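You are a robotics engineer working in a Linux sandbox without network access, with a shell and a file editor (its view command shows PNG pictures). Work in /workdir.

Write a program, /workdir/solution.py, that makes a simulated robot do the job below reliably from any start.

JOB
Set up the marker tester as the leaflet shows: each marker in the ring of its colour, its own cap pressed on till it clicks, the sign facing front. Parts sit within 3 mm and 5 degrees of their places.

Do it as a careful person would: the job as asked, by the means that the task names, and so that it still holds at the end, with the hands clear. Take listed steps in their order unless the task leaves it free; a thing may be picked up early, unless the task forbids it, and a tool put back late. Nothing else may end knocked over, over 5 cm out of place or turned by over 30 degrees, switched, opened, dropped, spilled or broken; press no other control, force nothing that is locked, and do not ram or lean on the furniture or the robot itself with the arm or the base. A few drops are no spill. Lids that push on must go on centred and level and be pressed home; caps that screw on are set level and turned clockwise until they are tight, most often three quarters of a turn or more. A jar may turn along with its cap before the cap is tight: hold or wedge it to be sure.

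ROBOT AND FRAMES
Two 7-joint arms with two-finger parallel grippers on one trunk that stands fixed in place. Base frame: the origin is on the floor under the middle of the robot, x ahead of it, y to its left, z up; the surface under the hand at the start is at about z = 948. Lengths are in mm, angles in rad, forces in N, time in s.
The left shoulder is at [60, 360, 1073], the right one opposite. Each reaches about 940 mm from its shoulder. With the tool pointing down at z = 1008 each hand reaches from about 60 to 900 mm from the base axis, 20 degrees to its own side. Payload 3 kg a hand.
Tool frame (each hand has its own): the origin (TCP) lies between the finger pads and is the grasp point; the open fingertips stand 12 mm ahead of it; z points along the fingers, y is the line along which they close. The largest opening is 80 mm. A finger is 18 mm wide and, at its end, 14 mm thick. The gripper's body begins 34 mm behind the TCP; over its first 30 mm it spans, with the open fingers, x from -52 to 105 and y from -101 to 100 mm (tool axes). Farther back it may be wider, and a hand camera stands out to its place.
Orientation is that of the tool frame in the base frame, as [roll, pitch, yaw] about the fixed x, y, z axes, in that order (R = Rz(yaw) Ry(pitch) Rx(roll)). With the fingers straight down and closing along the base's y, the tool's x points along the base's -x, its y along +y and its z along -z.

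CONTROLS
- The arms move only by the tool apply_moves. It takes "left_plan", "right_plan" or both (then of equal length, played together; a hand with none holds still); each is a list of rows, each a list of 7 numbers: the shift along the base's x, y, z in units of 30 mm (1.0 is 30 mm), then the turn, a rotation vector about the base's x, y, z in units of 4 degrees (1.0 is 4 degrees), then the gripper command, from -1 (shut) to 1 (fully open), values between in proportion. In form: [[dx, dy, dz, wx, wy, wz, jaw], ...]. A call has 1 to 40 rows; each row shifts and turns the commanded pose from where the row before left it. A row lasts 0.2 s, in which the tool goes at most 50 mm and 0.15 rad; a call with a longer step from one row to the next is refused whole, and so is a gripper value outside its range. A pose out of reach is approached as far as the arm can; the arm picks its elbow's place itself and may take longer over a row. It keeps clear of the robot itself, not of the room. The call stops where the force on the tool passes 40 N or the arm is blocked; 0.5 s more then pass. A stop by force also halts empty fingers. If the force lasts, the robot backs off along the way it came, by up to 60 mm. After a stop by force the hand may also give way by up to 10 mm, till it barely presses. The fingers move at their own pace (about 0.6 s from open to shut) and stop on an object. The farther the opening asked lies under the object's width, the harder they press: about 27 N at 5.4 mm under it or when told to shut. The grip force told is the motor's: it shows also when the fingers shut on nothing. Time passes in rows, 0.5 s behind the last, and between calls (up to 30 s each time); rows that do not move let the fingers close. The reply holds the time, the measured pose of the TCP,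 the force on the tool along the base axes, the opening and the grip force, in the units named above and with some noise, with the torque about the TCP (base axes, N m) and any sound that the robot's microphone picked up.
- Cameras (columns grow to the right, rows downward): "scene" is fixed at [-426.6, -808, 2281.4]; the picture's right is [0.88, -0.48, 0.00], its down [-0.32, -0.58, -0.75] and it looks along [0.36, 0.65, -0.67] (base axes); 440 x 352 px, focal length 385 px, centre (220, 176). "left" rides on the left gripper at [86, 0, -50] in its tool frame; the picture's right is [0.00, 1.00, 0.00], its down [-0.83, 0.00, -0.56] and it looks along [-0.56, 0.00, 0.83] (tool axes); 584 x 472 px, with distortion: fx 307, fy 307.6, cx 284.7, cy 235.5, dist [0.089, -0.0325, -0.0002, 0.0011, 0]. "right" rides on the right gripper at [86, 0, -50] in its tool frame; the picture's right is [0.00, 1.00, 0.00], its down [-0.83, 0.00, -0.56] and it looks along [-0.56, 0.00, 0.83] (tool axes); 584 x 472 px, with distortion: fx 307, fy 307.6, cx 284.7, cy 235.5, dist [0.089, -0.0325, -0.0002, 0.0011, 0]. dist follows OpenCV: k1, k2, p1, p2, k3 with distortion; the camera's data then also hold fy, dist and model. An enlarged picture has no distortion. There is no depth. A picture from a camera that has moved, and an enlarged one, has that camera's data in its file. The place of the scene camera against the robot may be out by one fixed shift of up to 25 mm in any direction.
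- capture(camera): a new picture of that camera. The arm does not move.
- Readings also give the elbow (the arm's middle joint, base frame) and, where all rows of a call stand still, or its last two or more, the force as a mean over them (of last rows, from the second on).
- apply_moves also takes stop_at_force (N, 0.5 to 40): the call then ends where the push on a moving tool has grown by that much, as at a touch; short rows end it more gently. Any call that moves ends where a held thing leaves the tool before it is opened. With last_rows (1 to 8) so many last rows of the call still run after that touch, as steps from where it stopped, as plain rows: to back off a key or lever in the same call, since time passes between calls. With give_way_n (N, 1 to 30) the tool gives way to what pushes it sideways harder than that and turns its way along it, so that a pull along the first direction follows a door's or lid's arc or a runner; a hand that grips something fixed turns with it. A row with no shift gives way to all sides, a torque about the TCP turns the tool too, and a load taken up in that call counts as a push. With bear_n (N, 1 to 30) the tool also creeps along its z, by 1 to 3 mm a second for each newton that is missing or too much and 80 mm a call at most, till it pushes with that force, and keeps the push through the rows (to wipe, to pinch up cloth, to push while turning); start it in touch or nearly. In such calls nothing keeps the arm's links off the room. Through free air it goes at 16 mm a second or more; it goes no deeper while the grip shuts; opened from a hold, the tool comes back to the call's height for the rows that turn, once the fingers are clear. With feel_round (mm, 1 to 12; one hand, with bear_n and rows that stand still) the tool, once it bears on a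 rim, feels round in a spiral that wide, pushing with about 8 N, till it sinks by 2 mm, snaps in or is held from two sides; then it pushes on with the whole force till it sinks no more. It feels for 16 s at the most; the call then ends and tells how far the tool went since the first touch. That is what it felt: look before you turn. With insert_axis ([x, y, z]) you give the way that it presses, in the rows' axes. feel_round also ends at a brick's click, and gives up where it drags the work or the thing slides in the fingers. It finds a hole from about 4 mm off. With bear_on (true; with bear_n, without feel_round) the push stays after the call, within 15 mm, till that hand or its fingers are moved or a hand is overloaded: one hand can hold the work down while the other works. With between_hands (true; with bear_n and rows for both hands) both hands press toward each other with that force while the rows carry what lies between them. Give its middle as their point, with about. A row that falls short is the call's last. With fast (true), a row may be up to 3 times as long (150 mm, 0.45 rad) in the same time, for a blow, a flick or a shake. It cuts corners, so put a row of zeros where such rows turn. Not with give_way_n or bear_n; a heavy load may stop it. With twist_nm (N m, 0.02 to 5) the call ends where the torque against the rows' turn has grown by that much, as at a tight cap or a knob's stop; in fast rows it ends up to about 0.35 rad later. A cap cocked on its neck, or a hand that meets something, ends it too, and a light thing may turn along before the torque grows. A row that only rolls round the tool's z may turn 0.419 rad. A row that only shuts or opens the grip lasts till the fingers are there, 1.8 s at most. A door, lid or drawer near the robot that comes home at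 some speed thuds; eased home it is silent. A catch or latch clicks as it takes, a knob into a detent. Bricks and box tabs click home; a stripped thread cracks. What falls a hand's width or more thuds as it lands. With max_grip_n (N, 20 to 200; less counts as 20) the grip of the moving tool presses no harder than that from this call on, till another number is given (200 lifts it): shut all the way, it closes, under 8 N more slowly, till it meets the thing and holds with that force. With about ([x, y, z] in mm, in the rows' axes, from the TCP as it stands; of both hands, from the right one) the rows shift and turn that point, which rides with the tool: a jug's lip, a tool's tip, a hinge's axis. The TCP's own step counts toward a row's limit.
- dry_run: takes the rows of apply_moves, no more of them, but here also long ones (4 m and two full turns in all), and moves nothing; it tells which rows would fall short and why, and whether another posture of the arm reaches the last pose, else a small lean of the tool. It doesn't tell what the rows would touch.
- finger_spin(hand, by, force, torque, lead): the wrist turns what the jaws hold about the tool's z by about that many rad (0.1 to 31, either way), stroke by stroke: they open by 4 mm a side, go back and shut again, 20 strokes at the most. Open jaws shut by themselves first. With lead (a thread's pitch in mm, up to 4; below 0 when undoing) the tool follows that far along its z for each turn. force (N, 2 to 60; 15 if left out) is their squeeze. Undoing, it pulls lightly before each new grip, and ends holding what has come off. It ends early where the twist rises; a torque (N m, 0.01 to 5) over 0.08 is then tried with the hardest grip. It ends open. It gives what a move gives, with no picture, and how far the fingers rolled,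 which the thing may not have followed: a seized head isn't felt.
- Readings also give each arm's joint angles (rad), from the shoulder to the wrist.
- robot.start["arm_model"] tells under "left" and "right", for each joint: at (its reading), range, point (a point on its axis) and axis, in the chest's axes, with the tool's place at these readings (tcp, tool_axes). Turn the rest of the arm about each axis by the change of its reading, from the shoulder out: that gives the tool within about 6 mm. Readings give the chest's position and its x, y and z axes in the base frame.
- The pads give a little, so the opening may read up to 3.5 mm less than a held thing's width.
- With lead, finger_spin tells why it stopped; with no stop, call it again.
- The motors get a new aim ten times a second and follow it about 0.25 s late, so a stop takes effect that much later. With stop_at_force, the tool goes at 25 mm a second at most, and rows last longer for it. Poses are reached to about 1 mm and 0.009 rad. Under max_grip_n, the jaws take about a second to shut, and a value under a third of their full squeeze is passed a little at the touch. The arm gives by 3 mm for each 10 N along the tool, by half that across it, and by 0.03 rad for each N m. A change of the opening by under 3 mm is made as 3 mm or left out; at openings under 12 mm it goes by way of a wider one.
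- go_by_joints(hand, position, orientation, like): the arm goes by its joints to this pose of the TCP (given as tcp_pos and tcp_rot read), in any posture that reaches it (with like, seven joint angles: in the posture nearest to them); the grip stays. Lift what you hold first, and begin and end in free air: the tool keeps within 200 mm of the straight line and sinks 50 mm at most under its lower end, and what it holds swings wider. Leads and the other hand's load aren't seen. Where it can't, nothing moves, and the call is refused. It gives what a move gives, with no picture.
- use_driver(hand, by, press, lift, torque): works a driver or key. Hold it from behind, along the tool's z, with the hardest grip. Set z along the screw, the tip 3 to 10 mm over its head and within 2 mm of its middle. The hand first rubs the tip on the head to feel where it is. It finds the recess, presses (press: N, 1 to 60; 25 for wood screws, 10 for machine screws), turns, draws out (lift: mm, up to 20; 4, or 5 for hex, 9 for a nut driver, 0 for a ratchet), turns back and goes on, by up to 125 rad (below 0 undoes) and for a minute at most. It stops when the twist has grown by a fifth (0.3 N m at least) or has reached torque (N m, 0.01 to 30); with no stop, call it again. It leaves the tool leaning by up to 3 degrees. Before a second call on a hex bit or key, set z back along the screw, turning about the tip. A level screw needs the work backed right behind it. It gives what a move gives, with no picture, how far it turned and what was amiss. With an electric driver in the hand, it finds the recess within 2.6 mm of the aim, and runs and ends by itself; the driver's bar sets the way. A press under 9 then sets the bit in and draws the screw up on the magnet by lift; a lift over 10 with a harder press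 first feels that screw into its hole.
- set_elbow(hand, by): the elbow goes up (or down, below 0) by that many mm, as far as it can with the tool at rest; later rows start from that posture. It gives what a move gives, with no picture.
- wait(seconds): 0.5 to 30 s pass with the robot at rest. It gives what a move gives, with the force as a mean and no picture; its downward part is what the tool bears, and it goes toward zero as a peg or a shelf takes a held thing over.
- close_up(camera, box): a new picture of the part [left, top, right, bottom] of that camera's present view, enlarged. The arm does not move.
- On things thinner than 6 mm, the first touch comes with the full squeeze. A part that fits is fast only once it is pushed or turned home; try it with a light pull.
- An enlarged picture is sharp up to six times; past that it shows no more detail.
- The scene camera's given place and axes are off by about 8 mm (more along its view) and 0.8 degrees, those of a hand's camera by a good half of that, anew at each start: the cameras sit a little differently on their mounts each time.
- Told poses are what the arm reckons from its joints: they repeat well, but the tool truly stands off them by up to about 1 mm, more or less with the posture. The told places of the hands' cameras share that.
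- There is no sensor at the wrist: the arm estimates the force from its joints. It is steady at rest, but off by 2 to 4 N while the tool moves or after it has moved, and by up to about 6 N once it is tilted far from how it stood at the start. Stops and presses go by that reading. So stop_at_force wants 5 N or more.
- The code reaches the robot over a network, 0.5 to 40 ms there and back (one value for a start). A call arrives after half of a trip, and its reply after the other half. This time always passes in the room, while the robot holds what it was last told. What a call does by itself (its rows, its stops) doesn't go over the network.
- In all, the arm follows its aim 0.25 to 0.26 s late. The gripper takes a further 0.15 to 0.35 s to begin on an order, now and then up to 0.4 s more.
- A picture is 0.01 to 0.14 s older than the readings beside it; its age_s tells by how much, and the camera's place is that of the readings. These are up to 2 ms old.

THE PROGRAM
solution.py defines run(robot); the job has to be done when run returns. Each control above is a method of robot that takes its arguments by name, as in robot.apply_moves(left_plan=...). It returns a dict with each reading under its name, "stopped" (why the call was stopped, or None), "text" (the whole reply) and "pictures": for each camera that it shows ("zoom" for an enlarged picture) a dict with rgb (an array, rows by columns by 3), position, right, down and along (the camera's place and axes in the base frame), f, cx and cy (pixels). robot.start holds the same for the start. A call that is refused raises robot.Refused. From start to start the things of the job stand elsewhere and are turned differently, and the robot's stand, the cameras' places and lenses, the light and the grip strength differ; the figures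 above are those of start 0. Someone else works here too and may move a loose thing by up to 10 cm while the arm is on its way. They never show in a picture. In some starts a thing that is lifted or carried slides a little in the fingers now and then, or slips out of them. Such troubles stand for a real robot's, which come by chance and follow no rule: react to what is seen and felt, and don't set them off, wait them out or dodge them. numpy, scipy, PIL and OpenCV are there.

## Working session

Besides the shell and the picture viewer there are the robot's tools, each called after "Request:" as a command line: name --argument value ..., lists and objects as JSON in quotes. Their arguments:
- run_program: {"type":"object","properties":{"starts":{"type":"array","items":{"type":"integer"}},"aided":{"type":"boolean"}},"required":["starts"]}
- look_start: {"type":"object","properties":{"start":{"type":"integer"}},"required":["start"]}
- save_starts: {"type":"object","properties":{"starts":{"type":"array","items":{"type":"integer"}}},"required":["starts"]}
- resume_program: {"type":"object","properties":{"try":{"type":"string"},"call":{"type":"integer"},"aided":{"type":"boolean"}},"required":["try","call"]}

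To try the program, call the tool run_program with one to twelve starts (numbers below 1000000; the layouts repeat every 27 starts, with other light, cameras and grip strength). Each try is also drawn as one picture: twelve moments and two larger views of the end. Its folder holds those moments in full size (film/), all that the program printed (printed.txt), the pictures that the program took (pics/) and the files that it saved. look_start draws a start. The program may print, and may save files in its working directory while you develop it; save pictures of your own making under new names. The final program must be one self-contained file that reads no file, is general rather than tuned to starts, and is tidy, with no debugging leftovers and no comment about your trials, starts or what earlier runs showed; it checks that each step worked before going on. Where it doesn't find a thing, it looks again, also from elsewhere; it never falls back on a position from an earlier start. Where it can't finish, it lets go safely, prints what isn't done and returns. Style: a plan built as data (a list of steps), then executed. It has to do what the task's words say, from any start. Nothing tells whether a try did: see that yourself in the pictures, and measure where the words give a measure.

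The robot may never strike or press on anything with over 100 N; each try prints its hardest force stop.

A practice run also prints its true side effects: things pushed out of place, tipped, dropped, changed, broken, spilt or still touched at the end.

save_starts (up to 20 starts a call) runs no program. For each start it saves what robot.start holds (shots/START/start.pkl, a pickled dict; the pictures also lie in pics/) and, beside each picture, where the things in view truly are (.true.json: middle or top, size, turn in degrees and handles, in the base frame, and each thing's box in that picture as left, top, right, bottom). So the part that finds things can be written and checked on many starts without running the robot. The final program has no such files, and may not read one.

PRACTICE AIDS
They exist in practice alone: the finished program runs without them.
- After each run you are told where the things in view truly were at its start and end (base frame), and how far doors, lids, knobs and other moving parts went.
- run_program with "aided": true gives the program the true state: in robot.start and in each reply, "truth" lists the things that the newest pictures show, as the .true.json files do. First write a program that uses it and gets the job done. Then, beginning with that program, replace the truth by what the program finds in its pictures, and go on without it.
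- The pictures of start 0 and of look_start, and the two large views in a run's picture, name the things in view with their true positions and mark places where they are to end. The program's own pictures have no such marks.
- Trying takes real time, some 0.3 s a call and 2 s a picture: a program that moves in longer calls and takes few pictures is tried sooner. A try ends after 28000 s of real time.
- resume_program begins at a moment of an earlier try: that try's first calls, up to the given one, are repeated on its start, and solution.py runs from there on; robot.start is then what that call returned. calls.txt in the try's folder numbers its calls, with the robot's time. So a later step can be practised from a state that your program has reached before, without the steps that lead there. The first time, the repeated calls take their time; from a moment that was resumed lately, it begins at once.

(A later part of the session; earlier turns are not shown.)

```bash
cd /workdir && cat dev/p2.py
```

```text
# ---------------------------------------------------------------- arms

UPPER_ARM, FOREARM, FOREARM_KINK, WRIST_BACK, WRIST_ASIDE = 326.6, 392.8, 0.21, 207.0, 88.0
ELBOW_PLAY = 0.27    # how far, as a slope, a raised elbow may still be to either side of its highest place
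PAD_MIDDLE = 3.0
NECK_GRIP = 106.0    # where the pads are on a marker that has slid off its barrel
HAND_BOXES = [(Pose((-39.5, 0, -65.5)), (13.5, 22, 20.5)),             # behind the palm
              (Pose((96, 0, -68), about("y", -34)), (15, 15, 15)),     # camera
              (Pose((56, 0, -85), about("y", -25)), (34, 6, 6))]       # its stalk
HAND_CORNERS = np.vstack([grid((-20, 20), (-101, 101), (-34,)), grid((-31, 31), (-101, 101), (-95, -150)),
                          lathe([(-100, 45), (-290, 45)], 12)]
                         + [at(grid(*[(-h, h) for h in half])) for at, half in HAND_BOXES])
HAND_SURFACE = np.vstack([block((-31, 31), (-101, 101), (-150, -34), 24), block((-10, 10), (-60, 60), (-34, 12), 24),
                          lathe([(h, 45) for h in range(-290, -150, 25)], 10), HAND_CORNERS])
FAR = 30.0    # a clearance beyond which nothing is gained
TOUCH = 8.0    # N
STRETCH = 12    # rows of a route after which the elbow is looked after


def box_distance(*beyond):
    """The distance from a box, given how far a point lies beyond each pair of its faces."""
    return np.sqrt(sum(np.maximum(b, 0) ** 2 for b in beyond)) + np.minimum(np.maximum.reduce(beyond), 0)


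def hand_distance(points, opening):
    """The distance of points of the tool's frame from the fingers, the palm, the camera and the wrist."""
    x, y, z = abs(points[:, 0]), abs(points[:, 1]), points[:, 2]
    out = y - opening / 2
    parts = [box_distance(x - np.where(z < -7, 10.5, 9), np.maximum(-out, out - 14.5 - np.clip(12 - z, 0, 34) / 3),
                          abs(z + 11) - 23),
             box_distance(x - np.clip(20 - (z + 34) / 5.5, 20, 31), y - 101, abs(z + 92) - 58),
             box_distance(np.hypot(x, y) - 45, abs(z + 195) - 95)]
    parts += [box_distance(*(abs(at.inverse()(points)) - half).T) for at, half in HAND_BOXES]
    return np.minimum.reduce(parts)


def fingertip_height(R):
    """How high the lowest corner of the slightly open fingers is above the TCP."""
    return 12 * R[..., 2, 2] - abs(R[..., 2, :2]) @ (9, 29)


def segment_distance(points, a, b):
    """The least distance of the points from each of the segments a-b."""
    line = b - a
    along, squared = points @ line.T - dot(a, line), dot(points, points)[:, None] - 2 * points @ a.T + dot(a, a)
    share = np.clip(along / dot(line, line), 0, 1)
    return np.sqrt(abs(squared - 2 * share * along + share ** 2 * dot(line, line)).min(0, initial=1e6))


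class Hand:
    """One arm with its gripper and camera."""

    def __init__(self, robot, side):
        self.robot, self.side = robot, side
        self.outward = 1 if side == "left" else -1
        self.reply = start = robot.start
        self.chest = Pose(start["chest position"], np.transpose(start["chest axes"]))
        self.model = {name: np.array(values) for name, values in start["arm_model"][side].items()}
        self.shoulder = self.chest(self.model["point"][0])
        self.opening = 80.0
        self.held = None          # the part in the fingers
        self.hold = None          # its pose in the tool's frame
        self.gap = None           # the opening with which it was taken
        self.trail = []           # the poses by way of which it last came
        self.mount, self.gain = np.zeros(6), 1.0
        self.lens = View(start["pictures"][side])
        self.eye = self.pose.inverse() @ self.lens.told

    def reading(self, name):
        return self.reply[f"{self.side}_{name}"]

    @property
    def pose(self):
        return Pose(self.reading("tcp_pos"), Rotation.from_euler("xyz", self.reading("tcp_rot")).as_matrix())

    def azimuth_to(self, point):
        return heading(point - self.shoulder)

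    # -- the arm as a model

    def tools_at(self, angles):
        """The tool's pose for joint angles, or for rows of them."""
        pose, model = self.chest, self.model
        for point, axis, change in zip(model["point"], model["axis"], np.degrees(angles - model["at"]).T):
            R = turn(np.multiply.outer(change, axis))
            pose = pose @ Pose(point - R @ point, R)
        return pose @ Pose(model["tcp"], model["tool_axes"].T)

    def angles_for(self, tool, like, aim):
        """Joint angles near the given ones for a tool pose; `aim` tells how much its orientation counts."""
        def residuals(angles):
            error = tool.inverse() @ self.tools_at(angles)
            return np.concatenate([error.p, aim * turn_vector(error.R), 10 * (angles - like)])

        return least_squares(residuals, like, method="lm").x

    def plain_stages(self, point):
        """Joint angles that lead in stages to a posture like the starting one, while the TCP goes straight to a point."""
        now = np.array(self.reading("joint angles"))
        plain = self.angles_for(Pose(point, pointing(self.azimuth_to(point), 20)), self.model["at"], aim=3)
        return [self.angles_for(Pose(point + (1 - share) ** 2 * (self.pose.p - point)), now + share * (plain - now), aim=0)
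                for share in np.linspace(0, 1, 3 + int(abs(plain - now)[:5].max() / 0.4))]

    def tangled(self, goal):
        """Whether joints might run into their ends on the way to a goal.

        Those that turn the upper arm can drift against each other; a wrist that is nearly straight flips in a wide turn.
        """
        swivel, _, upper_twist, _, twist, bend, _ = self.reading("joint angles")
        wide = np.linalg.norm(turn_vector(goal.R @ self.pose.R.T)) > 60
        return max(abs(swivel), abs(upper_twist)) > 1.5 or abs(twist) > 2 or bend < (0.3 if wide else -0.4)

    def posture(self, tools, aside=0.0):
        """For tool poses, with the elbow up: the elbow, the wrist, the way from it to the tool's axis, the wrist's bend."""
        hub = wrist = tools.p - WRIST_BACK * tools.axis
        for _ in range(4):
            line = unit(wrist - self.shoulder)
            upward = unit(UP - line * line[..., 2:] + aside * np.cross(UP, line))
            span = np.clip(np.linalg.norm(wrist - self.shoulder, axis=-1, keepdims=True), 150, UPPER_ARM + FOREARM - 1)
            dip = np.arccos((FOREARM ** 2 + span ** 2 - UPPER_ARM ** 2) / (2 * FOREARM * span))
            forearm = line * np.cos(dip + FOREARM_KINK) - upward * np.sin(dip + FOREARM_KINK)
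            ahead = unit(forearm - tools.axis * dot(forearm, tools.axis)[..., None])
            wrist = hub - WRIST_ASIDE * ahead
        elbow = wrist - FOREARM * (line * np.cos(dip) - upward * np.sin(dip))
        return elbow, wrist, ahead, np.degrees(np.arccos(np.clip(dot(forearm, tools.axis), -1, 1)))

    def roll(self, tools):
        """How far tool poses are turned about the fingers from the arm's own direction, counted outward."""
        yaw = heading(-(turn(swing(tools.axis, -UP)) @ tools.R)[..., 0])
        return wrap(self.outward * (yaw - self.azimuth_to(tools.p)) + 45) - 45

    def ease(self, tools):
        """How well tool poses are within the arm's range: mm of reach to spare, less near the joints' ends."""
        _, wrist, _, bend = self.posture(tools)
        spare = UPPER_ARM + FOREARM + 4 - np.linalg.norm(wrist - self.shoulder, axis=-1)
        roll = self.roll(tools)
        return np.minimum.reduce([spare, 115 - roll, roll + 210, 168 - bend])

    def surface(self):
        """Points on the hand and the forearm as they stand."""
        elbow, wrist, _, _ = self.posture(self.pose)
        forearm = Pose(wrist, turn(swing(UP, unit(elbow - wrist))))
        return np.vstack([self.pose(HAND_SURFACE), forearm(lathe([(h, 65) for h in range(-60, 400, 30)], 12))])

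    def clearance(self, tools, cloud, floor, opening, load=None):
        """The least distance of the hand, the forearm and a load (shape, hold) from the points and the floor."""
        opening = np.broadcast_to(opening, len(tools.p))
        least = np.full(len(tools.p), FAR)
        tall = cloud[cloud[:, 2] > floor + 50]
        for first in range(0, len(least), 100):
            rows = slice(first, first + 100)
            some = tools[rows]
            local = np.float32(cloud) @ np.float32(some.R) - np.float32(some.p[:, None] @ some.R)
            near = (local[..., 2] < 12 + FAR) & (abs(local[..., 1]) < 101 + FAR) & (abs(local[..., 0] - 30) < 90 + FAR)
            pose_index = np.nonzero(near)[0]
            np.minimum.at(least[rows], pose_index, hand_distance(local[near], opening[rows][pose_index]))
            if load:
                middle, half, radius = load[0].core
                beyond = abs(load[1].inverse()(local) - middle) - half
                least[rows] = np.minimum(least[rows], box_distance(*np.moveaxis(beyond, -1, 0)).min(1) - radius)
        for aside in (-ELBOW_PLAY, ELBOW_PLAY):
            elbow, wrist, ahead, _ = self.posture(tools, aside)
            inward = self.outward * np.cross(tools.axis, ahead)
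            for end, radius in ((wrist + 78 * inward, 54), (wrist + 80 * ahead, 48), (elbow, 58)):
                low = np.minimum(wrist[:, 2], end[:, 2])
                rows = np.nonzero(low - radius - least < tall[:, 2].max(initial=0))[0]
                least[rows] = np.minimum(least[rows], segment_distance(tall, wrist[rows], end[rows]) - radius)
                least = np.minimum(least, low - floor - radius)
        lowest = np.minimum(fingertip_height(tools.R) + 5, (tools.R[:, 2] @ HAND_CORNERS.T).min(1))
        return np.minimum(least, tools.p[:, 2] + lowest - floor)

    def between(self, a, b, step, angle_step):
        """Poses from a to b; the hand rolls the way that its last joint allows."""
        tilts = [swing(-UP, pose.axis) for pose in (a, b)]
        yaws = [self.azimuth_to(pose.p) + self.outward * self.roll(pose) for pose in (a, b)]
        angle = np.linalg.norm(tilts[1] - tilts[0]) + abs(yaws[1] - yaws[0])
        count = int(max(1, np.ceil(np.linalg.norm(b.p - a.p) / step), np.ceil(angle / angle_step)))
        return [Pose(a.p + s * (b.p - a.p), turn(tilts[0] + s * (tilts[1] - tilts[0]))
                     @ about("z", yaws[0] + s * (yaws[1] - yaws[0])) @ DOWN) for s in np.arange(1, count + 1) / count]

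    def along(self, start, stops, step, angle_step):
        return [pose for a, b in zip([start, *stops], stops) for pose in self.between(a, b, step, angle_step)]

    # -- moving

    def rows(self, poses):
        jaw = float(np.clip(self.opening / 40 - 1, -1, 1))
        return [[*map(float, (b.p - a.p) / 30), *map(float, turn_vector(b.R @ a.R.T) / 4), jaw]
                for a, b in zip([self.pose, *poses], poses)]

    def can_follow(self, stops):
        rows = self.rows(self.along(self.pose, stops, 200, 40))[:40]
        return "fall short" not in self.robot.dry_run(**{f"{self.side}_plan": rows})["text"]

    def note(self, reply):
        """Takes in the reply to a move, and what it says about the held part. Tells whether the move was cut short."""
        self.reply = reply
        if part := self.held:
            if part.shape is MARKER and self.reading("opening") < self.gap - 2.3:
                self.gap = self.reading("opening")
                self.hold = self.hold @ Pose((self.hold.inverse()((0, 0, PAD_MIDDLE))[2] - NECK_GRIP) * UP)
            part.pose = self.pose @ self.hold
            part.clicked |= any(word in str(reply.get("heard")) for word in ("snap", "click"))
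            if self.reading("opening") < 0.5 * part.shape.width:
                self.held, part.known = None, False
                part.pose = Pose(np.append(part.middle[:2], TABLE_HEIGHT), about("y", 90))
                raise Trouble(f"the {part} slipped out of the fingers")
        return bool(reply["stopped"])

    def play(self, poses, **options):
        """Runs through at most 40 poses, a row for each. Tells whether the way was cut short."""
        return self.note(self.robot.apply_moves(**{f"{self.side}_plan": self.rows(poses)}, **options))

    def raise_elbow(self):
        """The elbow drifts aside as the arm moves, and the wrist with it. Routes are planned for its highest place."""
        if self.posture(self.pose)[0][2] - self.reading("elbow")[2] > 7:
            self.note(self.robot.set_elbow(hand=self.side, by=200))

    def turn_joints(self, angles):
        """Takes the arm straight to these joint angles. Tells whether the robot agreed to."""
        tool = self.tools_at(angles)
        try:
            reply = self.robot.go_by_joints(hand=self.side, position=tool.p.tolist(), like=angles.tolist(),
                                            orientation=Rotation.from_matrix(tool.R).as_euler("xyz").tolist())
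        except self.robot.Refused:
            return False
        if self.note(reply):
            raise Trouble(f"the {self.side} arm was stopped on its way: {reply['stopped']}")
        return True

    def miss(self, goal):
        """How far the fingers, and what they might hold, are from where a goal would have them."""
        pose = self.pose
        return np.linalg.norm(pose.p - goal.p) + np.linalg.norm(turn_vector(pose.R @ goal.R.T))

    def follow(self, stops, slow=None, within=3.0):
        """Goes through free air by way of these poses, slowly where asked, and comes to rest at the last."""
        poses = []
        for i, (a, b) in enumerate(zip([self.pose, *stops], stops)):
            poses += self.between(a, b, *((14, 4) if slow is None or slow[i] else (36, 7))) + [b]
        for _ in range(len(poses) // (STRETCH - 2) + 3):
            if self.play(poses[:STRETCH]):
                raise Trouble(f"the {self.side} hand was stopped on its way: {self.reply['stopped']}")
            self.raise_elbow()
            if len(poses) <= STRETCH and self.miss(stops[-1]) < within:
                return
            if np.linalg.norm(self.reading("contact_force")) > 2 * TOUCH:
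                raise Trouble(f"the {self.side} hand has run into something")
            poses = poses[STRETCH:] or stops[-1:]
            poses = self.between(self.pose, poses[0], 14, 4) + poses
        if self.miss(stops[-1]) > 5:
            raise Trouble(f"the {self.side} hand did not get where it was sent")

    def rise(self, by):
        self.follow([self.pose.raised(by)], within=8)

    def feel(self, goal):
        """Creeps toward the goal. Tells whether it touched something."""
        return self.play(self.between(self.pose, goal, 4.5, 3)[:40], stop_at_force=TOUCH)

    def press_down(self, force):
        self.play([self.pose] * 8, bear_n=force, insert_axis=[0, 0, -1])

    def open(self, width):
        self.held = None
        if width != self.opening:
            self.opening = width
            self.play([self.pose])

    def grip(self, part, pick, hold, width):
        """Shuts the fingers on a part that should be about this wide; they centre it between them."""
        error, before = self.pose.inverse() @ pick, self.opening
        self.open(0.0)
        self.gap = self.reading("opening")
        if not max(width - 4, width / 2) < self.gap < width + 3:
            self.open(before)
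            part.known = False
            raise Trouble(f"the fingers shut to {self.gap} mm on the {part}")
        self.held, self.hold = part, Pose(error.p * (1, 0, 1), about("y", turn_vector(error.R)[1])) @ hold

    # -- looking

    def pixels(self, points, tool):
        """Where the camera shows these points with the tool at this pose."""
        return self.lens.project(points, (tool @ self.eye).nudged(self.mount))

    def picture(self, points=None):
        """A wide picture, or one enlarged on these points. The view also holds the tool's pose at that moment."""
        box = None
        if points is not None:
            pixels = self.pixels(points, self.pose)
            size = np.array(self.lens.rgb.shape[1::-1]) - 1
            half = size / 2 * np.clip(np.max(np.ptp(pixels, axis=0) / size) * 1.1, 1 / 6, 1)
            middle = np.clip((pixels.min(0) + pixels.max(0)) / 2, half, size - half)
            if half[0] < 0.42 * size[0]:
                box = [int(round(v)) for v in (*(middle - half), *(middle + half))]
        if box:
            picture = self.robot.close_up(camera=self.side, box=box)["pictures"]["zoom"]
        else:
            picture = self.robot.capture(camera=self.side)["pictures"][self.side]
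        view = View(picture, self.mount, self.gain)
        view.tool, view.opening = view.told @ self.eye.inverse(), self.reading("opening")
        return view


def past_fingers(view, points):
    """Which points the view's own fingers don't hide or crowd."""
    ends, eye = view.tool.inverse()(points), view.tool.inverse()(view.camera.p)
    hidden = np.zeros(len(points), bool)
    for x in (11, 0, -11):
        share = np.clip((eye[0] - x) / np.maximum(eye[0] - ends[:, 0], 1e-3), 0, 1.1)
        _, y, z = (eye + share[:, None] * (ends - eye)).T
        out = abs(y) - view.opening / 2
        hidden |= (share < 1.1) & (z < 14.5) & (out > -2.5) & (out < 30)
    return ~hidden
```

```bash
cd /workdir && cat dev/p3.py
```

```text
# ---------------------------------------------------------------- grips

APPROACH = 45.0    # parts are taken and set down along an upright stroke of this length
STAGING = grid((-130,), (-70, -20, 30, 80), (0,))    # free places on the board for changing the grip


@dataclass
class Grip:
    tools: Pose       # tool poses that all give this hold
    openings: np.ndarray
    hold: Pose
    width: float
    cost: float


def standing_grips(part, final):
    shape = part.shape
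    upside_down = end_for_end(Pose(), shape) if part.pose.axis[2] < 0 else Pose()
    spins = Pose(np.zeros((36, 3)), about("z", np.arange(0, 360, 10)))
    for depth, tilt in grid((10, 14, 18), range(25, 61, 5) if final else range(-20, 51, 10)):
        R = pointing(0, tilt)
        tool = Pose((shape.length - depth) * UP - PAD_MIDDLE * R[:, 2], R)
        yield Grip(part.pose @ upside_down @ spins @ tool, np.full(36, shape.width + 12), (upside_down @ tool).inverse(),
                   shape.width, ((tilt - 40) / 20) ** 2 * final + abs(depth - 13) / 5)


def lying_grips(part, final, tight):
    """Grips with the fingertips just off the ground: across the rod, perhaps askew or leaning, or end to end."""
    shape, flat = part.shape, Pose(R=about("y", -90))
    if final:
        ways = grid(shape.length - np.array((10, 14, 18)), (0,), range(-55, -24, 5), (0,), (3,))
    else:
        spread, tilts = shape.length / 2 + np.arange(-18, 19, 4.5), range(-55, 56, 10) if tight else range(-50, 51, 10)
        ways = np.vstack([grid(spread, (0, 180), tilts, (0,), (2.5, 4)), grid(spread, (0, 180), tilts, (-6, 6), (2.5,))]
                         + [grid(spread, (0, 180), tilts, (-11, 11), (0.5,))] * tight)
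        if shape is CAP:
            ways = np.vstack([ways, grid((shape.length / 2,), (-90, 90), tilts, (0,), (3, 5))])
    for along, azimuth, tilt, lean, gap in ways:
        across = azimuth % 180 == 0
        most = 0 if final else 50 if across else 30 if tight else 20
        skews = np.array(sorted(range(-most, most + 1, 10), key=abs))
        width = shape.width if across else shape.length
        openings = (4.5 if tight else 8) + width / np.cos(np.radians(skews)) + 18 * abs(np.tan(np.radians(skews)))
        R = about("x", lean) @ pointing(azimuth + skews, tilt)
        height = gap - shape.width / 2 - fingertip_height(R[0])
        tools = flat @ Pose(np.tile(about("x", lean) @ (along, 0, height), (len(skews), 1)), R)
        cost = ((tilt + 42) / 20) ** 2 if final else abs(along - shape.length / 2) / 8 + abs(tilt) / 20
        yield Grip(part.pose @ tools, openings, tools[0].inverse(), width, cost + abs(lean) / 2 + max(gap - 3, 0))


def sign_grips(part):
    """Grips on either upper corner."""
    for side, tilt in grid((-1, 1), range(40, 81, 5)):
        tool = Pose((0, side * (SIGN_HALF_WIDTH - 12), SIGN_HEIGHT - 12), pointing(-90 * side, tilt))
        yield Grip(batch([part.pose @ tool]), np.array([24.0]), tool.inverse(), SIGN.width, ((tilt - 55) / 14) ** 2)


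def grips(part, final, tight):
    """The ways to take a part; the final ones let the hand's camera watch it go into its place."""
    ways = (sign_grips(part) if part.shape is SIGN else standing_grips(part, final) if part.upright
            else lying_grips(part, final, tight))
    return [grip for grip in ways if hand_distance(grip.hold(part.shape.surface), 80).min() > 4]


def placing(tool, hold, point, axis, spins=0.0):
    """Tool poses that bring a held part's foot to a point and its axis to a direction, then spun about the vertical."""
    R = about("z", spins) @ turn(swing(tool.R @ hold.axis, axis)) @ tool.R
    return Pose(point - R @ hold.p, R)


def settled(pose):
    """A rod's pose spun about its axis so that, if it lies, its x points down."""
    if abs(pose.axis[2]) > 0.7:
        return pose
    return Pose(pose.p, about("z", heading(pose.axis)) @ about("y", np.degrees(np.arccos(pose.axis[2]))))


@dataclass
class Transfer:
    part: Part
    final: bool    # to the part's own place, not to a free spot
    hand: Hand
    grip: Grip
    choice: int
    place: Pose
    cost: float


# ---------------------------------------------------------------- the bench: what is known, and getting about on it

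STANDING_SPREAD, LYING_SPREAD = np.array([[1, 1, 0.3, 0.5, 0.5, 0.01], [0.2, 1.5, 1.5, 3, 0.35, 0.01]])
EXITS = [(0, 0, 50), (0, 0, 110), (0, 0, 180), (-110, 0, 30), (-170, 0, 110), (-240, 0, 190)]
LOOKING_HEIGHT = 195.0
RECOGNISED = 0.55    # the quality of a fit from which a thing counts as found
RACK_AREA = grid((-125, 80), (150, 260), (0, 110))
PEG_AREA = grid((-135, 95), (-260, -110), (0, 45))
SEARCH_AREAS = [grid((x - 130, x + 130), (y - 170, y + 170), (0,)) for x in (-30, -200) for y in (0, -230, 230)]
RING_AREA = grid((-55, 35), (-74, 74), (45,))
RING_VIEWS = [(0, 12, 250, 270), (0, 12, 250, -270), (-45, 46, 195, 0),    # aside, slant, height, further breadth taken in
              (-25, 46, 95, 0), (0, 12, 95, 0), (30, 36, 95, 0), (45, 56, 195, 0)]


class Bench:
    def __init__(self, robot):
        self.left, self.right = self.hands = Hand(robot, "left"), Hand(robot, "right")
        self.other = dict(zip(self.hands, self.hands[::-1]))
        self.chance = np.random.default_rng(0)
        self.kit, self.stand_known, self.surveyed = None, True, False
        self.parts = {(shape, ring): Part(shape, ring=ring) for shape in (MARKER, CAP) for ring in range(len(RINGS))}
        self.parts[SIGN, None] = Part(SIGN)

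    @property
    def holder(self):
        """Where the sign stands in its holder."""
        return self.kit @ Pose(np.mean(HOLDER, axis=1) * (1, 1, 0), about("z", -90))

    def goal(self, part):
        """Where a part belongs."""
        if part.shape is SIGN:
            return self.kit @ Pose(SLOT_FLOOR)
        return self.kit @ Pose(RINGS[part.ring] + UP * (BARREL_LENGTH * (part.shape is CAP) - HOLE_DEPTH))

    def in_place(self, part):
        """Whether a part's pose is that of its place. The sign, which could lean in its slot, has to stand quite upright."""
        goal = self.goal(part)
        offset = np.linalg.norm(part.middle - goal((0, 0, part.shape.length / 2)))
        if part.shape is SIGN:
            return offset < 2.8 and np.linalg.norm(turn_vector(goal.R.T @ part.pose.R)) < 1.9
        return offset < 4 and part.pose.axis[2] > np.cos(np.radians(5))

    def seen_parts(self, without=None):
        return np.vstack([np.zeros((0, 3))] + [part.pose(part.shape.surface) for part in self.parts.values()
                                               if part.pose and part is not without])

    def cloud(self, without=None):
        """Points on everything that the hands must not touch; until the survey is over, the stores count as full."""
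        return np.vstack([self.kit(FIXTURES), self.seen_parts(without)] + [self.kit(STORES)] * (not self.surveyed))

    def ground(self, point):
        return self.kit.p[2] + support_height(self.kit.inverse()([point]))[0]

    def in_sight(self, part):
        """A test for which points on a part are hidden neither by other things nor by the camera's own fingers."""
        cloud = np.vstack([self.kit(FIXTURES), self.seen_parts(part)])

        def test(view, points):
            ends = points + 12 * unit(view.camera.p - points)
            above = cloud[cloud[:, 2] > points[:, 2].min()]
            gaps = segment_distance(above, ends, np.broadcast_to(view.camera.p, ends.shape))
            local = self.kit.inverse()(points)
            return (gaps > 4.5) & (local[:, 2] > support_height(local) - 2.5) & past_fingers(view, points)

        return test

    def nearer_hand(self, point):
        return self.left if self.kit.inverse()(point)[1] > -100 else self.right

    # -- routes

    def room_gauge(self, hand, *ends):
        """A measure of the room that a hand and its load have at tool poses on the way between these ends."""
        cloud = np.vstack([self.cloud(hand.held), self.other[hand].surface()])
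        floor = min(self.kit.p[2], *(self.ground(end.p) for end in ends))
        load = hand.held and (hand.held.shape, hand.hold)

        def gauge(tools):
            room = hand.clearance(tools, cloud, floor, hand.reading("opening"), load)
            if load:
                carried = tools @ hand.hold
                room = np.minimum(room, (carried.R[:, 2] @ load[0].outline.T).min(1) + carried.p[:, 2] - floor)
            return room

        return gauge

    def untangle(self, hand):
        """Takes an arm by its joints into a plain posture close by, if there is room for that."""
        gauge, least_cost, best = self.room_gauge(hand, hand.pose), np.inf, []
        for offset in EXITS:
            stages = hand.plain_stages(hand.pose.p + offset)
            way = hand.tools_at(np.vstack([np.linspace(a, b, 25) for a, b in zip(stages, stages[1:])]))
            rooms = gauge(way)
            cost = np.linalg.norm(offset) + 50 * np.mean(FAR - rooms)
            if cost < least_cost and hand.ease(way[-1]) > 20 and rooms.min() > min(rooms[0], 12) - 1:
                least_cost, best = cost, stages[1:]
        for angles in best:
            if not hand.turn_joints(angles):
                break

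    def routes(self, hand, start, goal, vias):
        """Short and roomy routes by way of some of these poses, the best first: the stops, and where to go slowly."""
        gauge = self.room_gauge(hand, start, goal)

        def room(tools):
            return np.where(hand.ease(tools) < min(2, hand.ease(start) - 3), -np.inf, gauge(tools))

        stops = batch([start, goal, *vias])
        rooms = room(stops)
        least = min(6, *rooms[:2]) - 0.7
        stops = stops[rooms >= least]
        places = np.column_stack([stops.p, 100 * stops.axis, hand.roll(stops)])
        costs, tight = np.linalg.norm(places - places[:, None], axis=2) + 15, {}
        while np.isfinite(least) and len(tight) < 900:
            before, path = dijkstra(costs, indices=0, return_predecessors=True)[1], [1]
            while path[0] > 0:
                path.insert(0, before[path[0]])
            if path[0]:
                return
            legs = list(zip(path, path[1:]))
            fresh = [leg for leg in legs if leg not in tight]
            for a, b in fresh:
                rooms = room(batch(hand.between(stops[a], stops[b], 14, 6)))
                costs[a, b] += np.inf if rooms.min() < least else 6 * np.maximum(16 - rooms, 0).sum()
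                tight[a, b] = rooms.min() < 20
            if not fresh or len(tight) > 40 and all(costs[leg] < np.inf for leg in legs):
                yield [stops[i] for i in path[1:]], [tight[leg] for leg in legs]
                costs[max(legs, key=costs.__getitem__)] = np.inf

    def go(self, hand, goal, alone=True):
        """Takes a hand to a pose. Unless both are needed, the other one makes way first."""
        if alone:
            self.park(self.other[hand])
        if hand.tangled(goal):
            self.untangle(hand)
        ends = hand.pose, goal

        def via(end, offset, outward):
            return Pose(end.p + offset, turn(outward * swing(end.axis, pointing(hand.azimuth_to(end.p), 35)[:, 2])) @ end.R)

        plain = [via(end, offset, 0) for end in ends for offset in EXITS] + hand.trail
        draw = self.chance.uniform
        varied = [via(end, draw((-120, -70, 0), (20, 70, 200)) * draw(), draw() ** 2) for end in 70 * ends]
        for vias in (plain, plain + varied):
            for stops, slow in itertools.islice(self.routes(hand, *ends, vias), 4):
                if hand.can_follow(stops):
                    hand.trail = [ends[0], *stops[:-1]]
                    return hand.follow(stops, slow)
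        raise NoRoute(f"the {hand.side} hand found no route")

    def park(self, hand):
        rest = Pose(hand.shoulder + (370, 50 * hand.outward, 200), DOWN)
        if hand.miss(rest) > 15:
            self.go(hand, rest, alone=False) if self.kit else hand.follow([rest], [False])

    # -- looking

    def look(self, hand, points, *wishes, part=None, alone=True, height=LOOKING_HEIGHT):
        """A picture of some points from above a height, along a ray as near as may be to a wish (azimuth, slant)."""
        target = points.mean(0)
        azimuth, slant, lag, back = grid(range(-180, 180, 10), (12, 24, 36, 46, 56, 64), (12, 25, 45), (1.7, 2.2)).T
        R, rays = pointing(azimuth, slant - lag), pointing(azimuth, slant)[..., 2]
        drop = (R[:, 2] @ (np.vstack([HAND_CORNERS, (0, 0, 18)]) - hand.eye.p).T).min(1)
        distance = np.maximum((self.kit.p[2] + height - drop - target[2]) / -rays[:, 2],
                              back * np.linalg.norm(points - target, axis=1).max())
        eyes = target - distance[:, None] * rays
        tools = Pose(eyes - R @ hand.eye.p, R)
        wished = pointing(*np.array(wishes, float).T)[..., 2]
        ease = hand.ease(tools)
        cost = np.degrees(np.arccos(np.clip(rays @ wished.T, -1, 1))).min(1) + abs(lag - 25) / 4 + 200 / np.maximum(ease, 1)
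        framed = (points - eyes[:, None]) @ R @ hand.eye.R
        cost += 4 * back + 40 * np.maximum(abs(framed[..., :2] / framed[..., 2:]) - (0.85, 0.68), 0).max((1, 2))
        best = [i for i in np.argsort(cost)[:240] if ease[i] > 10]
        cloud = self.cloud(part)
        if part and best:
            sight = segment_distance(cloud[cloud[:, 2] > target[2]], target - 22 * rays[best], eyes[best])
            cost[best] += 5 * np.maximum(12 - sight, 0)
        partner = [] if alone else [self.other[hand].surface() + lift * UP for lift in (-APPROACH, 0, APPROACH)]
        room = hand.clearance(tools[best], np.vstack([self.cloud(), *partner]), self.kit.p[2], 80)
        for i in sorted(np.array(best)[room > 20], key=lambda i: cost[i])[:12]:
            try:
                self.go(hand, tools[i], alone)
            except NoRoute:
                continue
            hand.open(80.0)
            return hand.picture(points)
        raise Trouble(f"the {hand.side} hand found no place to look from")

    def find_stand(self):
        """Finds the stand roughly, and balances each camera's colours on the board."""
        for hand in self.hands:
            self.park(hand)
        for hand, (x, y, azimuth) in itertools.product(self.hands, [(540, 180, -20), (500, 20, -10), (520, 380, -15)]):
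            hand.follow([Pose((x, y * hand.outward, TABLE_HEIGHT + 330), pointing(azimuth * hand.outward, 5))], [False])
            view = hand.picture()
            hand.gain = hand.gain * 112 / np.percentile(view.rgb[..., 1], 70)
            self.kit = search_stand(View(view.picture, gain=hand.gain))
            if self.kit:
                return
            if y > 300:
                self.park(hand)
        raise Trouble("the stand was not found")

    def balance_colours(self, hand):
        view = self.look(hand, self.kit(SEARCH_AREAS[0]), (hand.azimuth_to(self.kit.p), 36))
        pixels = view.project(self.kit(grid(range(-160, 131, 5), range(-295, 296, 5), (0,))))
        board = view.read(view.rgb, pixels[view.shows(pixels)])
< truncated 42 characters >)][int(0.7 * len(board)):int(0.9 * len(board))]
        hand.gain = hand.gain * BOARD_RGB / np.median(lit, axis=0)

    def calibrate(self):
        """Fits the stand's pose and both cameras' mounts to the rings as seen from several sides, far and near."""
        sights = []
        for hand in self.hands:
            self.balance_colours(hand)
            for aside, slant, height, breadth in RING_VIEWS:
                frame = self.kit(np.vstack([RING_AREA, RING_AREA + (0, breadth, 0)]))
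                view = self.look(hand, frame, (hand.azimuth_to(self.kit.p) + aside, slant), height=height)
                rough = search_stand(view)
                if not rough:
                    continue
                colours = read_ring_colours(view, rough)
                found = fit([view], ring_bodies(colours), rough, np.array([8, 8, 8, 2, 2, 3]), usable=past_fingers)
                if found.quality > 0.6:
                    sights.append((hand, view, view.project(found.pose(RINGS)), colours))
            if sum(sight[0] is hand for sight in sights) < 4:
                raise Trouble(f"the {hand.side} camera did not see the rings well enough")

        def kit_from(values):
            return self.kit @ Pose(values[12:15], about("z", values[15]))

        def residuals(values):
            mounts = dict(zip(self.hands, values[:12].reshape(2, 6)))
            rings = kit_from(values)(RINGS)
            gaps = [(view.project(rings, view.told.nudged(mounts[hand])) - pixels) / view.scale(rings)[:, None]
                    for hand, view, pixels, _ in sights]
            return np.append(np.ravel(gaps) / 0.5, values / (*2 * (5, 5, 10, 0.7, 0.7, 0.7), 30, 30, 10, 10))

        values = least_squares(residuals, np.zeros(16), loss="soft_l1").x
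        self.left.mount, self.right.mount = values[:12].reshape(2, 6)
        self.kit = kit_from(values)
        readings = [colours for *_, colours in sights]
        for (shape, ring), part in self.parts.items():
            part.colour = None if shape is SIGN else max(readings, key=readings.count)[ring]

    def track_stand(self, views, guess):
        """Corrects the kit's pose, and with it all that is on the board, by the rings. Tells whether they were seen."""
        rings = ring_bodies([self.parts[MARKER, ring].colour for ring in range(len(RINGS))])
        found = fit(views, rings, guess, np.array([2, 2, 0.4, 0.01, 0.01, 0.7]), usable=self.in_sight(None))
        if found.quality > 0.3:
            shift, self.kit = found.pose @ self.kit.inverse(), found.pose
            for part in self.parts.values():
                if part.pose and all(part is not hand.held for hand in self.hands):
                    part.pose = shift @ part.pose
        return found.quality > 0.3

    def recheck_stand(self):
        """Looks whether the board has been shifted."""
        views = [self.look(self.left, self.kit(SEARCH_AREAS[0]), (azimuth, 12)) for azimuth in (-40, 0)]
        guesses = filter(None, itertools.chain([self.kit], map(search_stand, views)))
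        self.stand_known = any(self.track_stand(views, guess) for guess in guesses)
        if not self.stand_known:
            raise Trouble("the stand was not found again")

    def best_fit(self, part, views, guesses, slack=1.0):
        """Fits a marker or cap near the best of some guesses, with more or less slack."""
        spreads = [STANDING_SPREAD if abs(guess.axis[2]) > 0.7 else LYING_SPREAD for guess in guesses]
        fits = [fit(views, part.bodies, settled(guess), slack * spread, usable=self.in_sight(part))
                for guess, spread in zip(guesses, spreads)]
        return max(fits, key=lambda found: found.quality)

    def accept(self, part, found, least):
        """Takes a fit for a marker's or cap's pose if its quality is more than the least. Tells whether it was."""
        part.known = found.quality > least
        if part.known:
            part.pose = settled(found.pose)
            rest = self.ground(part.middle) + part.shape.width / 2
            if abs(part.pose.axis[2]) < 0.07 and abs(part.middle[2] - rest) < 2:
                part.pose = settled(Pose(np.append(part.pose.p[:2], rest), turn(swing(UP, part.pose.axis * (1, 1, 0)))))
        return part.known

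    def confirm(self, part, views):
        """Tells whether a marker or cap is still where it was, and corrects its pose."""
        guesses = [part.pose @ Pose((0, 0, slide)) for slide in ((0,) if part.upright else (0, -8, 8))]
        return self.accept(part, self.best_fit(part, views, guesses), 0.45)

    def recognise(self, part, views, may_lean):
        """Looks for a marker or cap in these pictures. Tells whether it is there."""
        others = [self.kit(ring_band(RING_OUTSIDE + 2, RINGS[part.ring]))]
        others += [other.pose(other.shape.surface) for other in self.parts.values()
                   if other.known and other.colour == part.colour]
        guesses = search_rod(views, part, self.kit, others, False) + [self.goal(part)]
        found = self.best_fit(part, views, guesses, 2.5)
        if found.quality < (0.8 if may_lean else RECOGNISED):
            guesses += search_rod(views, part, self.kit, others, True) if may_lean else []
            freer = self.best_fit(part, views, guesses, 10)
            leans = 0.14 < abs(freer.pose.axis[2]) < 0.99
            if found.quality < RECOGNISED or leans and freer.quality > found.quality + 0.08:
                found = freer
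        if self.accept(part, found, RECOGNISED):
            on_peg = np.linalg.norm(self.kit(PEGS) - part.pose.p, axis=1).min() < 5
            part.ends_known = part.shape is MARKER or (part.upright and on_peg) or self.in_place(part)
        return part.known

    def find(self, part):
        """Searches for a marker or cap: where it was last, where its kind is kept, then all round."""
        areas = [self.kit(area) for area in (RACK_AREA if part.shape is MARKER else PEG_AREA, *SEARCH_AREAS)]
        if part.pose:
            last = np.append(part.middle[:2], self.kit.p[2])
            areas.sort(key=lambda area: np.linalg.norm(area.mean(0) - last))
            areas.insert(0, last + grid((-110, 110), (-110, 110), (0, 60)))
        for area in areas:
            hand, views = self.nearer_hand(area.mean(0)), []
            for azimuth, slant in ((-50, 36), (5, 30), (-20, 12)):
                views.append(self.look(hand, area, (azimuth, slant)))
                if any(self.recognise(part, [other, views[-1]], may_lean=True) for other in views[:-1]):
                    return
        raise Trouble(f"the {part} was not found")

    def tell_ends(self, cap):
        """Looks at a loose cap's ends until it is clear which is the mouth."""
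        hand, views, evidence = self.nearer_hand(cap.middle), [], 0
        way = heading(cap.pose.axis)
        wishes = [[(way, 56), (way + 180, 56)], [(way + 25, 46), (way + 205, 46)], [(way - 25, 56), (way + 155, 56)]]
        for wish in [[(0, 12)], [(-40, 24)]] if cap.upright else wishes:
            views.append(self.look(hand, cap.middle + grid(*3 * [(-30, 30)]), *wish, part=cap))
            if not self.confirm(cap, views):
                raise Trouble(f"the {cap} is no longer where it was")
            evidence = mouth_evidence(views, cap, self.in_sight(cap))
            if abs(evidence) >= 1:
                break
        if evidence < 0:
            cap.pose = settled(end_for_end(cap.pose, CAP))
        cap.ends_known = abs(evidence) >= 1

    def sight_sign(self, sign, hand, guess, starts, alone=True, aside=0):
        """Fits the sign near a guess in pictures from two sides. Gives its pose, or None, and the pictures.

        Near the slot the pictures also take in the rings, so that sign and stand are measured together.
        """
        at_stand = np.linalg.norm(guess.p - self.kit(SLOT_FLOOR)) < 2 * APPROACH
        frame = np.vstack([guess(SIGN.outline)] + [self.kit(RING_AREA)] * int(at_stand))
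        azimuths = (-75 * hand.outward, -25 * hand.outward) if at_stand else (-25, -65)
        views = [self.look(hand, frame, (azimuth + aside, 56), alone=alone) for azimuth in azimuths]
        if at_stand:
            self.track_stand(views, self.kit)
        spread, usable = np.array([2, 5, 4, 3, 2, 1]), self.in_sight(sign)
        best = fit(views, sign.bodies, guess, spread, (3, 1.5, 0.8), usable)
        for start in starts:
            if best.quality > 0.75:
                break
            best = max(best, fit(views, sign.bodies, guess, spread, (4, 2, 0.8), usable, np.array(start, float)),
                       key=lambda found: found.quality)
        return best.pose if best.quality > 0.5 else None, views

    def find_sign(self, sign):
        """Finds the sign standing in its holder or in the slot, and which of its faces is printed."""
        starts = [(2.5 * lean, y, 0, 0, 1.6 * lean, 0) for y, lean in grid((0, -6, 6), (0, -1.5, 1.5))]
        for aside, (seat, hand) in itertools.product((0, -20), ((self.holder, self.right), (self.goal(sign), self.left))):
            pose, views = self.sight_sign(sign, hand, seat, starts, aside=aside)
            if pose:
                sign.pose = pose if shows_print(views, pose) else pose @ Pose(R=about("z", 180))
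                sign.known = sign.ends_known = True
                return
        raise Trouble("the sign was not found")

    # -- choosing grips

    def rate(self, hand, tools, openings, cloud, floor, load=None):
        """What it costs to come down to these tool poses: much where room or reach is scarce."""
        ease = np.minimum(hand.ease(tools), hand.ease(tools.raised(APPROACH)))
        room = np.where(ease > 3, FAR, 0)
        away = np.linalg.norm(cloud - tools.p.mean(0), axis=1)
        near, around = cloud[away < 50], cloud[away < 380]
        for points, lift in ((near, 0), (around[::7], 0), (around, 0), (around, APPROACH), (around, APPROACH / 2)):
            left = np.nonzero(room > 0.8)[0]
            if len(points) and len(left):
                room[left] = np.minimum(room[left], hand.clearance(
                    tools[left].raised(lift), points, floor, np.broadcast_to(openings, len(room))[left], load))
        sideways = np.cross(unit(tools.p - hand.shoulder), tools.axis)[:, 2]
        return np.where(room > 0.8, 30 / np.maximum(room, 0.8) + 40 / np.maximum(ease, 3) + 6 * sideways ** 2, np.inf)

    def free_spots(self, part, tool, hold, standing):
        """Tool poses that stand or lay a held rod on the board, and how poorly each serves the next grip."""
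        axis, spins = tool.R @ hold.axis, np.arange(0, 360, 10)
        level = UP if standing else unit((axis if abs(axis[2]) < 0.7 else np.sign(axis[2]) * tool.axis) * (1, 1, 0))
        turned = placing(tool, hold, np.zeros(3), level, spins)
        ways, spots = (turned @ hold).axis, self.kit(STAGING)
        rest = 0 if standing else part.shape.width / 2
        drop = max(2 - rest - turned.p[0, 2] - min(fingertip_height(turned.R[0]), *HAND_CORNERS @ turned.R[0, 2]), 0)
        feet = (spots + (rest + drop) * UP)[:, None] - (0 if standing else ways * part.shape.length / 2)
        loose = [other.middle for other in self.parts.values() if other.pose and not other.done]
        gaps = np.linalg.norm((loose - spots[:, None])[..., :2], axis=2).min(1, keepdims=True)
        askew = abs(wrap(heading(-ways) - self.left.azimuth_to(spots)[:, None] - 10)) * (not standing)
        return (Pose((turned.p + feet).reshape(-1, 3), np.tile(turned.R, (len(spots), 1, 1))),
                np.ravel(np.maximum(125 - gaps, 0) / 6 + askew / 12 + 2 * max(drop - 6, 0)))

    def rate_places(self, hand, part, tool, hold, width, final):
        """The best tool pose for setting a held part down, in its own place or on the board, and what it costs."""
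        goal, load = self.goal(part), None if final else (part.shape, hold)
        if part.shape is SIGN:
            choices = [(batch([goal @ hold.inverse()]), 0)]
        elif final:
            choices = [(placing(tool, hold, goal.p, UP, np.arange(0, 360, 10)), 0)]
        else:
            can_stand = part.shape is CAP and (tool.R @ hold.axis)[2] > 0.7
            choices = [self.free_spots(part, tool, hold, standing) for standing in [True] * int(can_stand) + [False]]
        for places, cost in choices:
            cost = cost + self.rate(hand, places, width + 12, self.cloud(part), self.kit.p[2], load)
            if cost.min() < np.inf:
                break
        return places[cost.argmin()], cost.min()

    def wedging(self, part, options):
        """For each tool pose of these grips, how deep a lying rod would be swung into its neighbours by the fingers."""
        if part.upright:
            return 0
        held = batch([part.pose] + [(grip.tools @ grip.hold)[i] for grip in options for i in range(len(grip.openings))])
        cloud, radius = self.cloud(part), part.shape.width / 2
        gaps = segment_distance(cloud[np.linalg.norm(cloud - part.middle, axis=1) < 120],
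                                held.p + radius / 2 * held.axis, held.p + (part.shape.length - radius / 2) * held.axis)
        return np.maximum(min(gaps[0], radius) - gaps[1:], 0)

    def plan_transfer(self, part, final, tight=False):
        """The best way for either hand to take a part to its place or, if not final, to a free spot."""
        options, best = grips(part, final, tight), None
        if not options:
            return None
        tools = Pose(np.vstack([grip.tools.p for grip in options]), np.vstack([grip.tools.R for grip in options]))
        openings = np.concatenate([grip.openings for grip in options])
        floor = min(self.kit.p[2], self.ground(part.middle))
        wedging, doubt, picks = self.wedging(part, options), max(part.troubles - 1, 0), []
        for hand in self.hands:
            costs = self.rate(hand, tools, openings, self.cloud(part), floor) + 2 * wedging
            journey = np.linalg.norm(hand.pose.p - part.middle) / 300 + self.chance.uniform(0, 4) * doubt
            for grip, cost in zip(options, np.split(costs, np.cumsum([len(grip.openings) for grip in options]))):
                crosses_over = part.shape is SIGN and grip.hold.inverse().p[1] * hand.outward < 0
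                if not crosses_over:
                    cost = cost + (grip.openings - grip.openings.min()) / 3
                    variety = self.chance.uniform(0, 3) * doubt
                    picks.append((cost.min() + grip.cost + journey + variety, hand, grip, cost.argmin()))
        for cost, hand, grip, choice in sorted(picks, key=lambda pick: pick[0]):
            if cost + 1.5 >= (best.cost if best else np.inf):
                break
            place, more = self.rate_places(hand, part, grip.tools[choice], grip.hold, grip.width, final)
            if cost + more < (best.cost if best else np.inf):
                best = Transfer(part, final, hand, grip, choice, place, cost + more)
        return best
```

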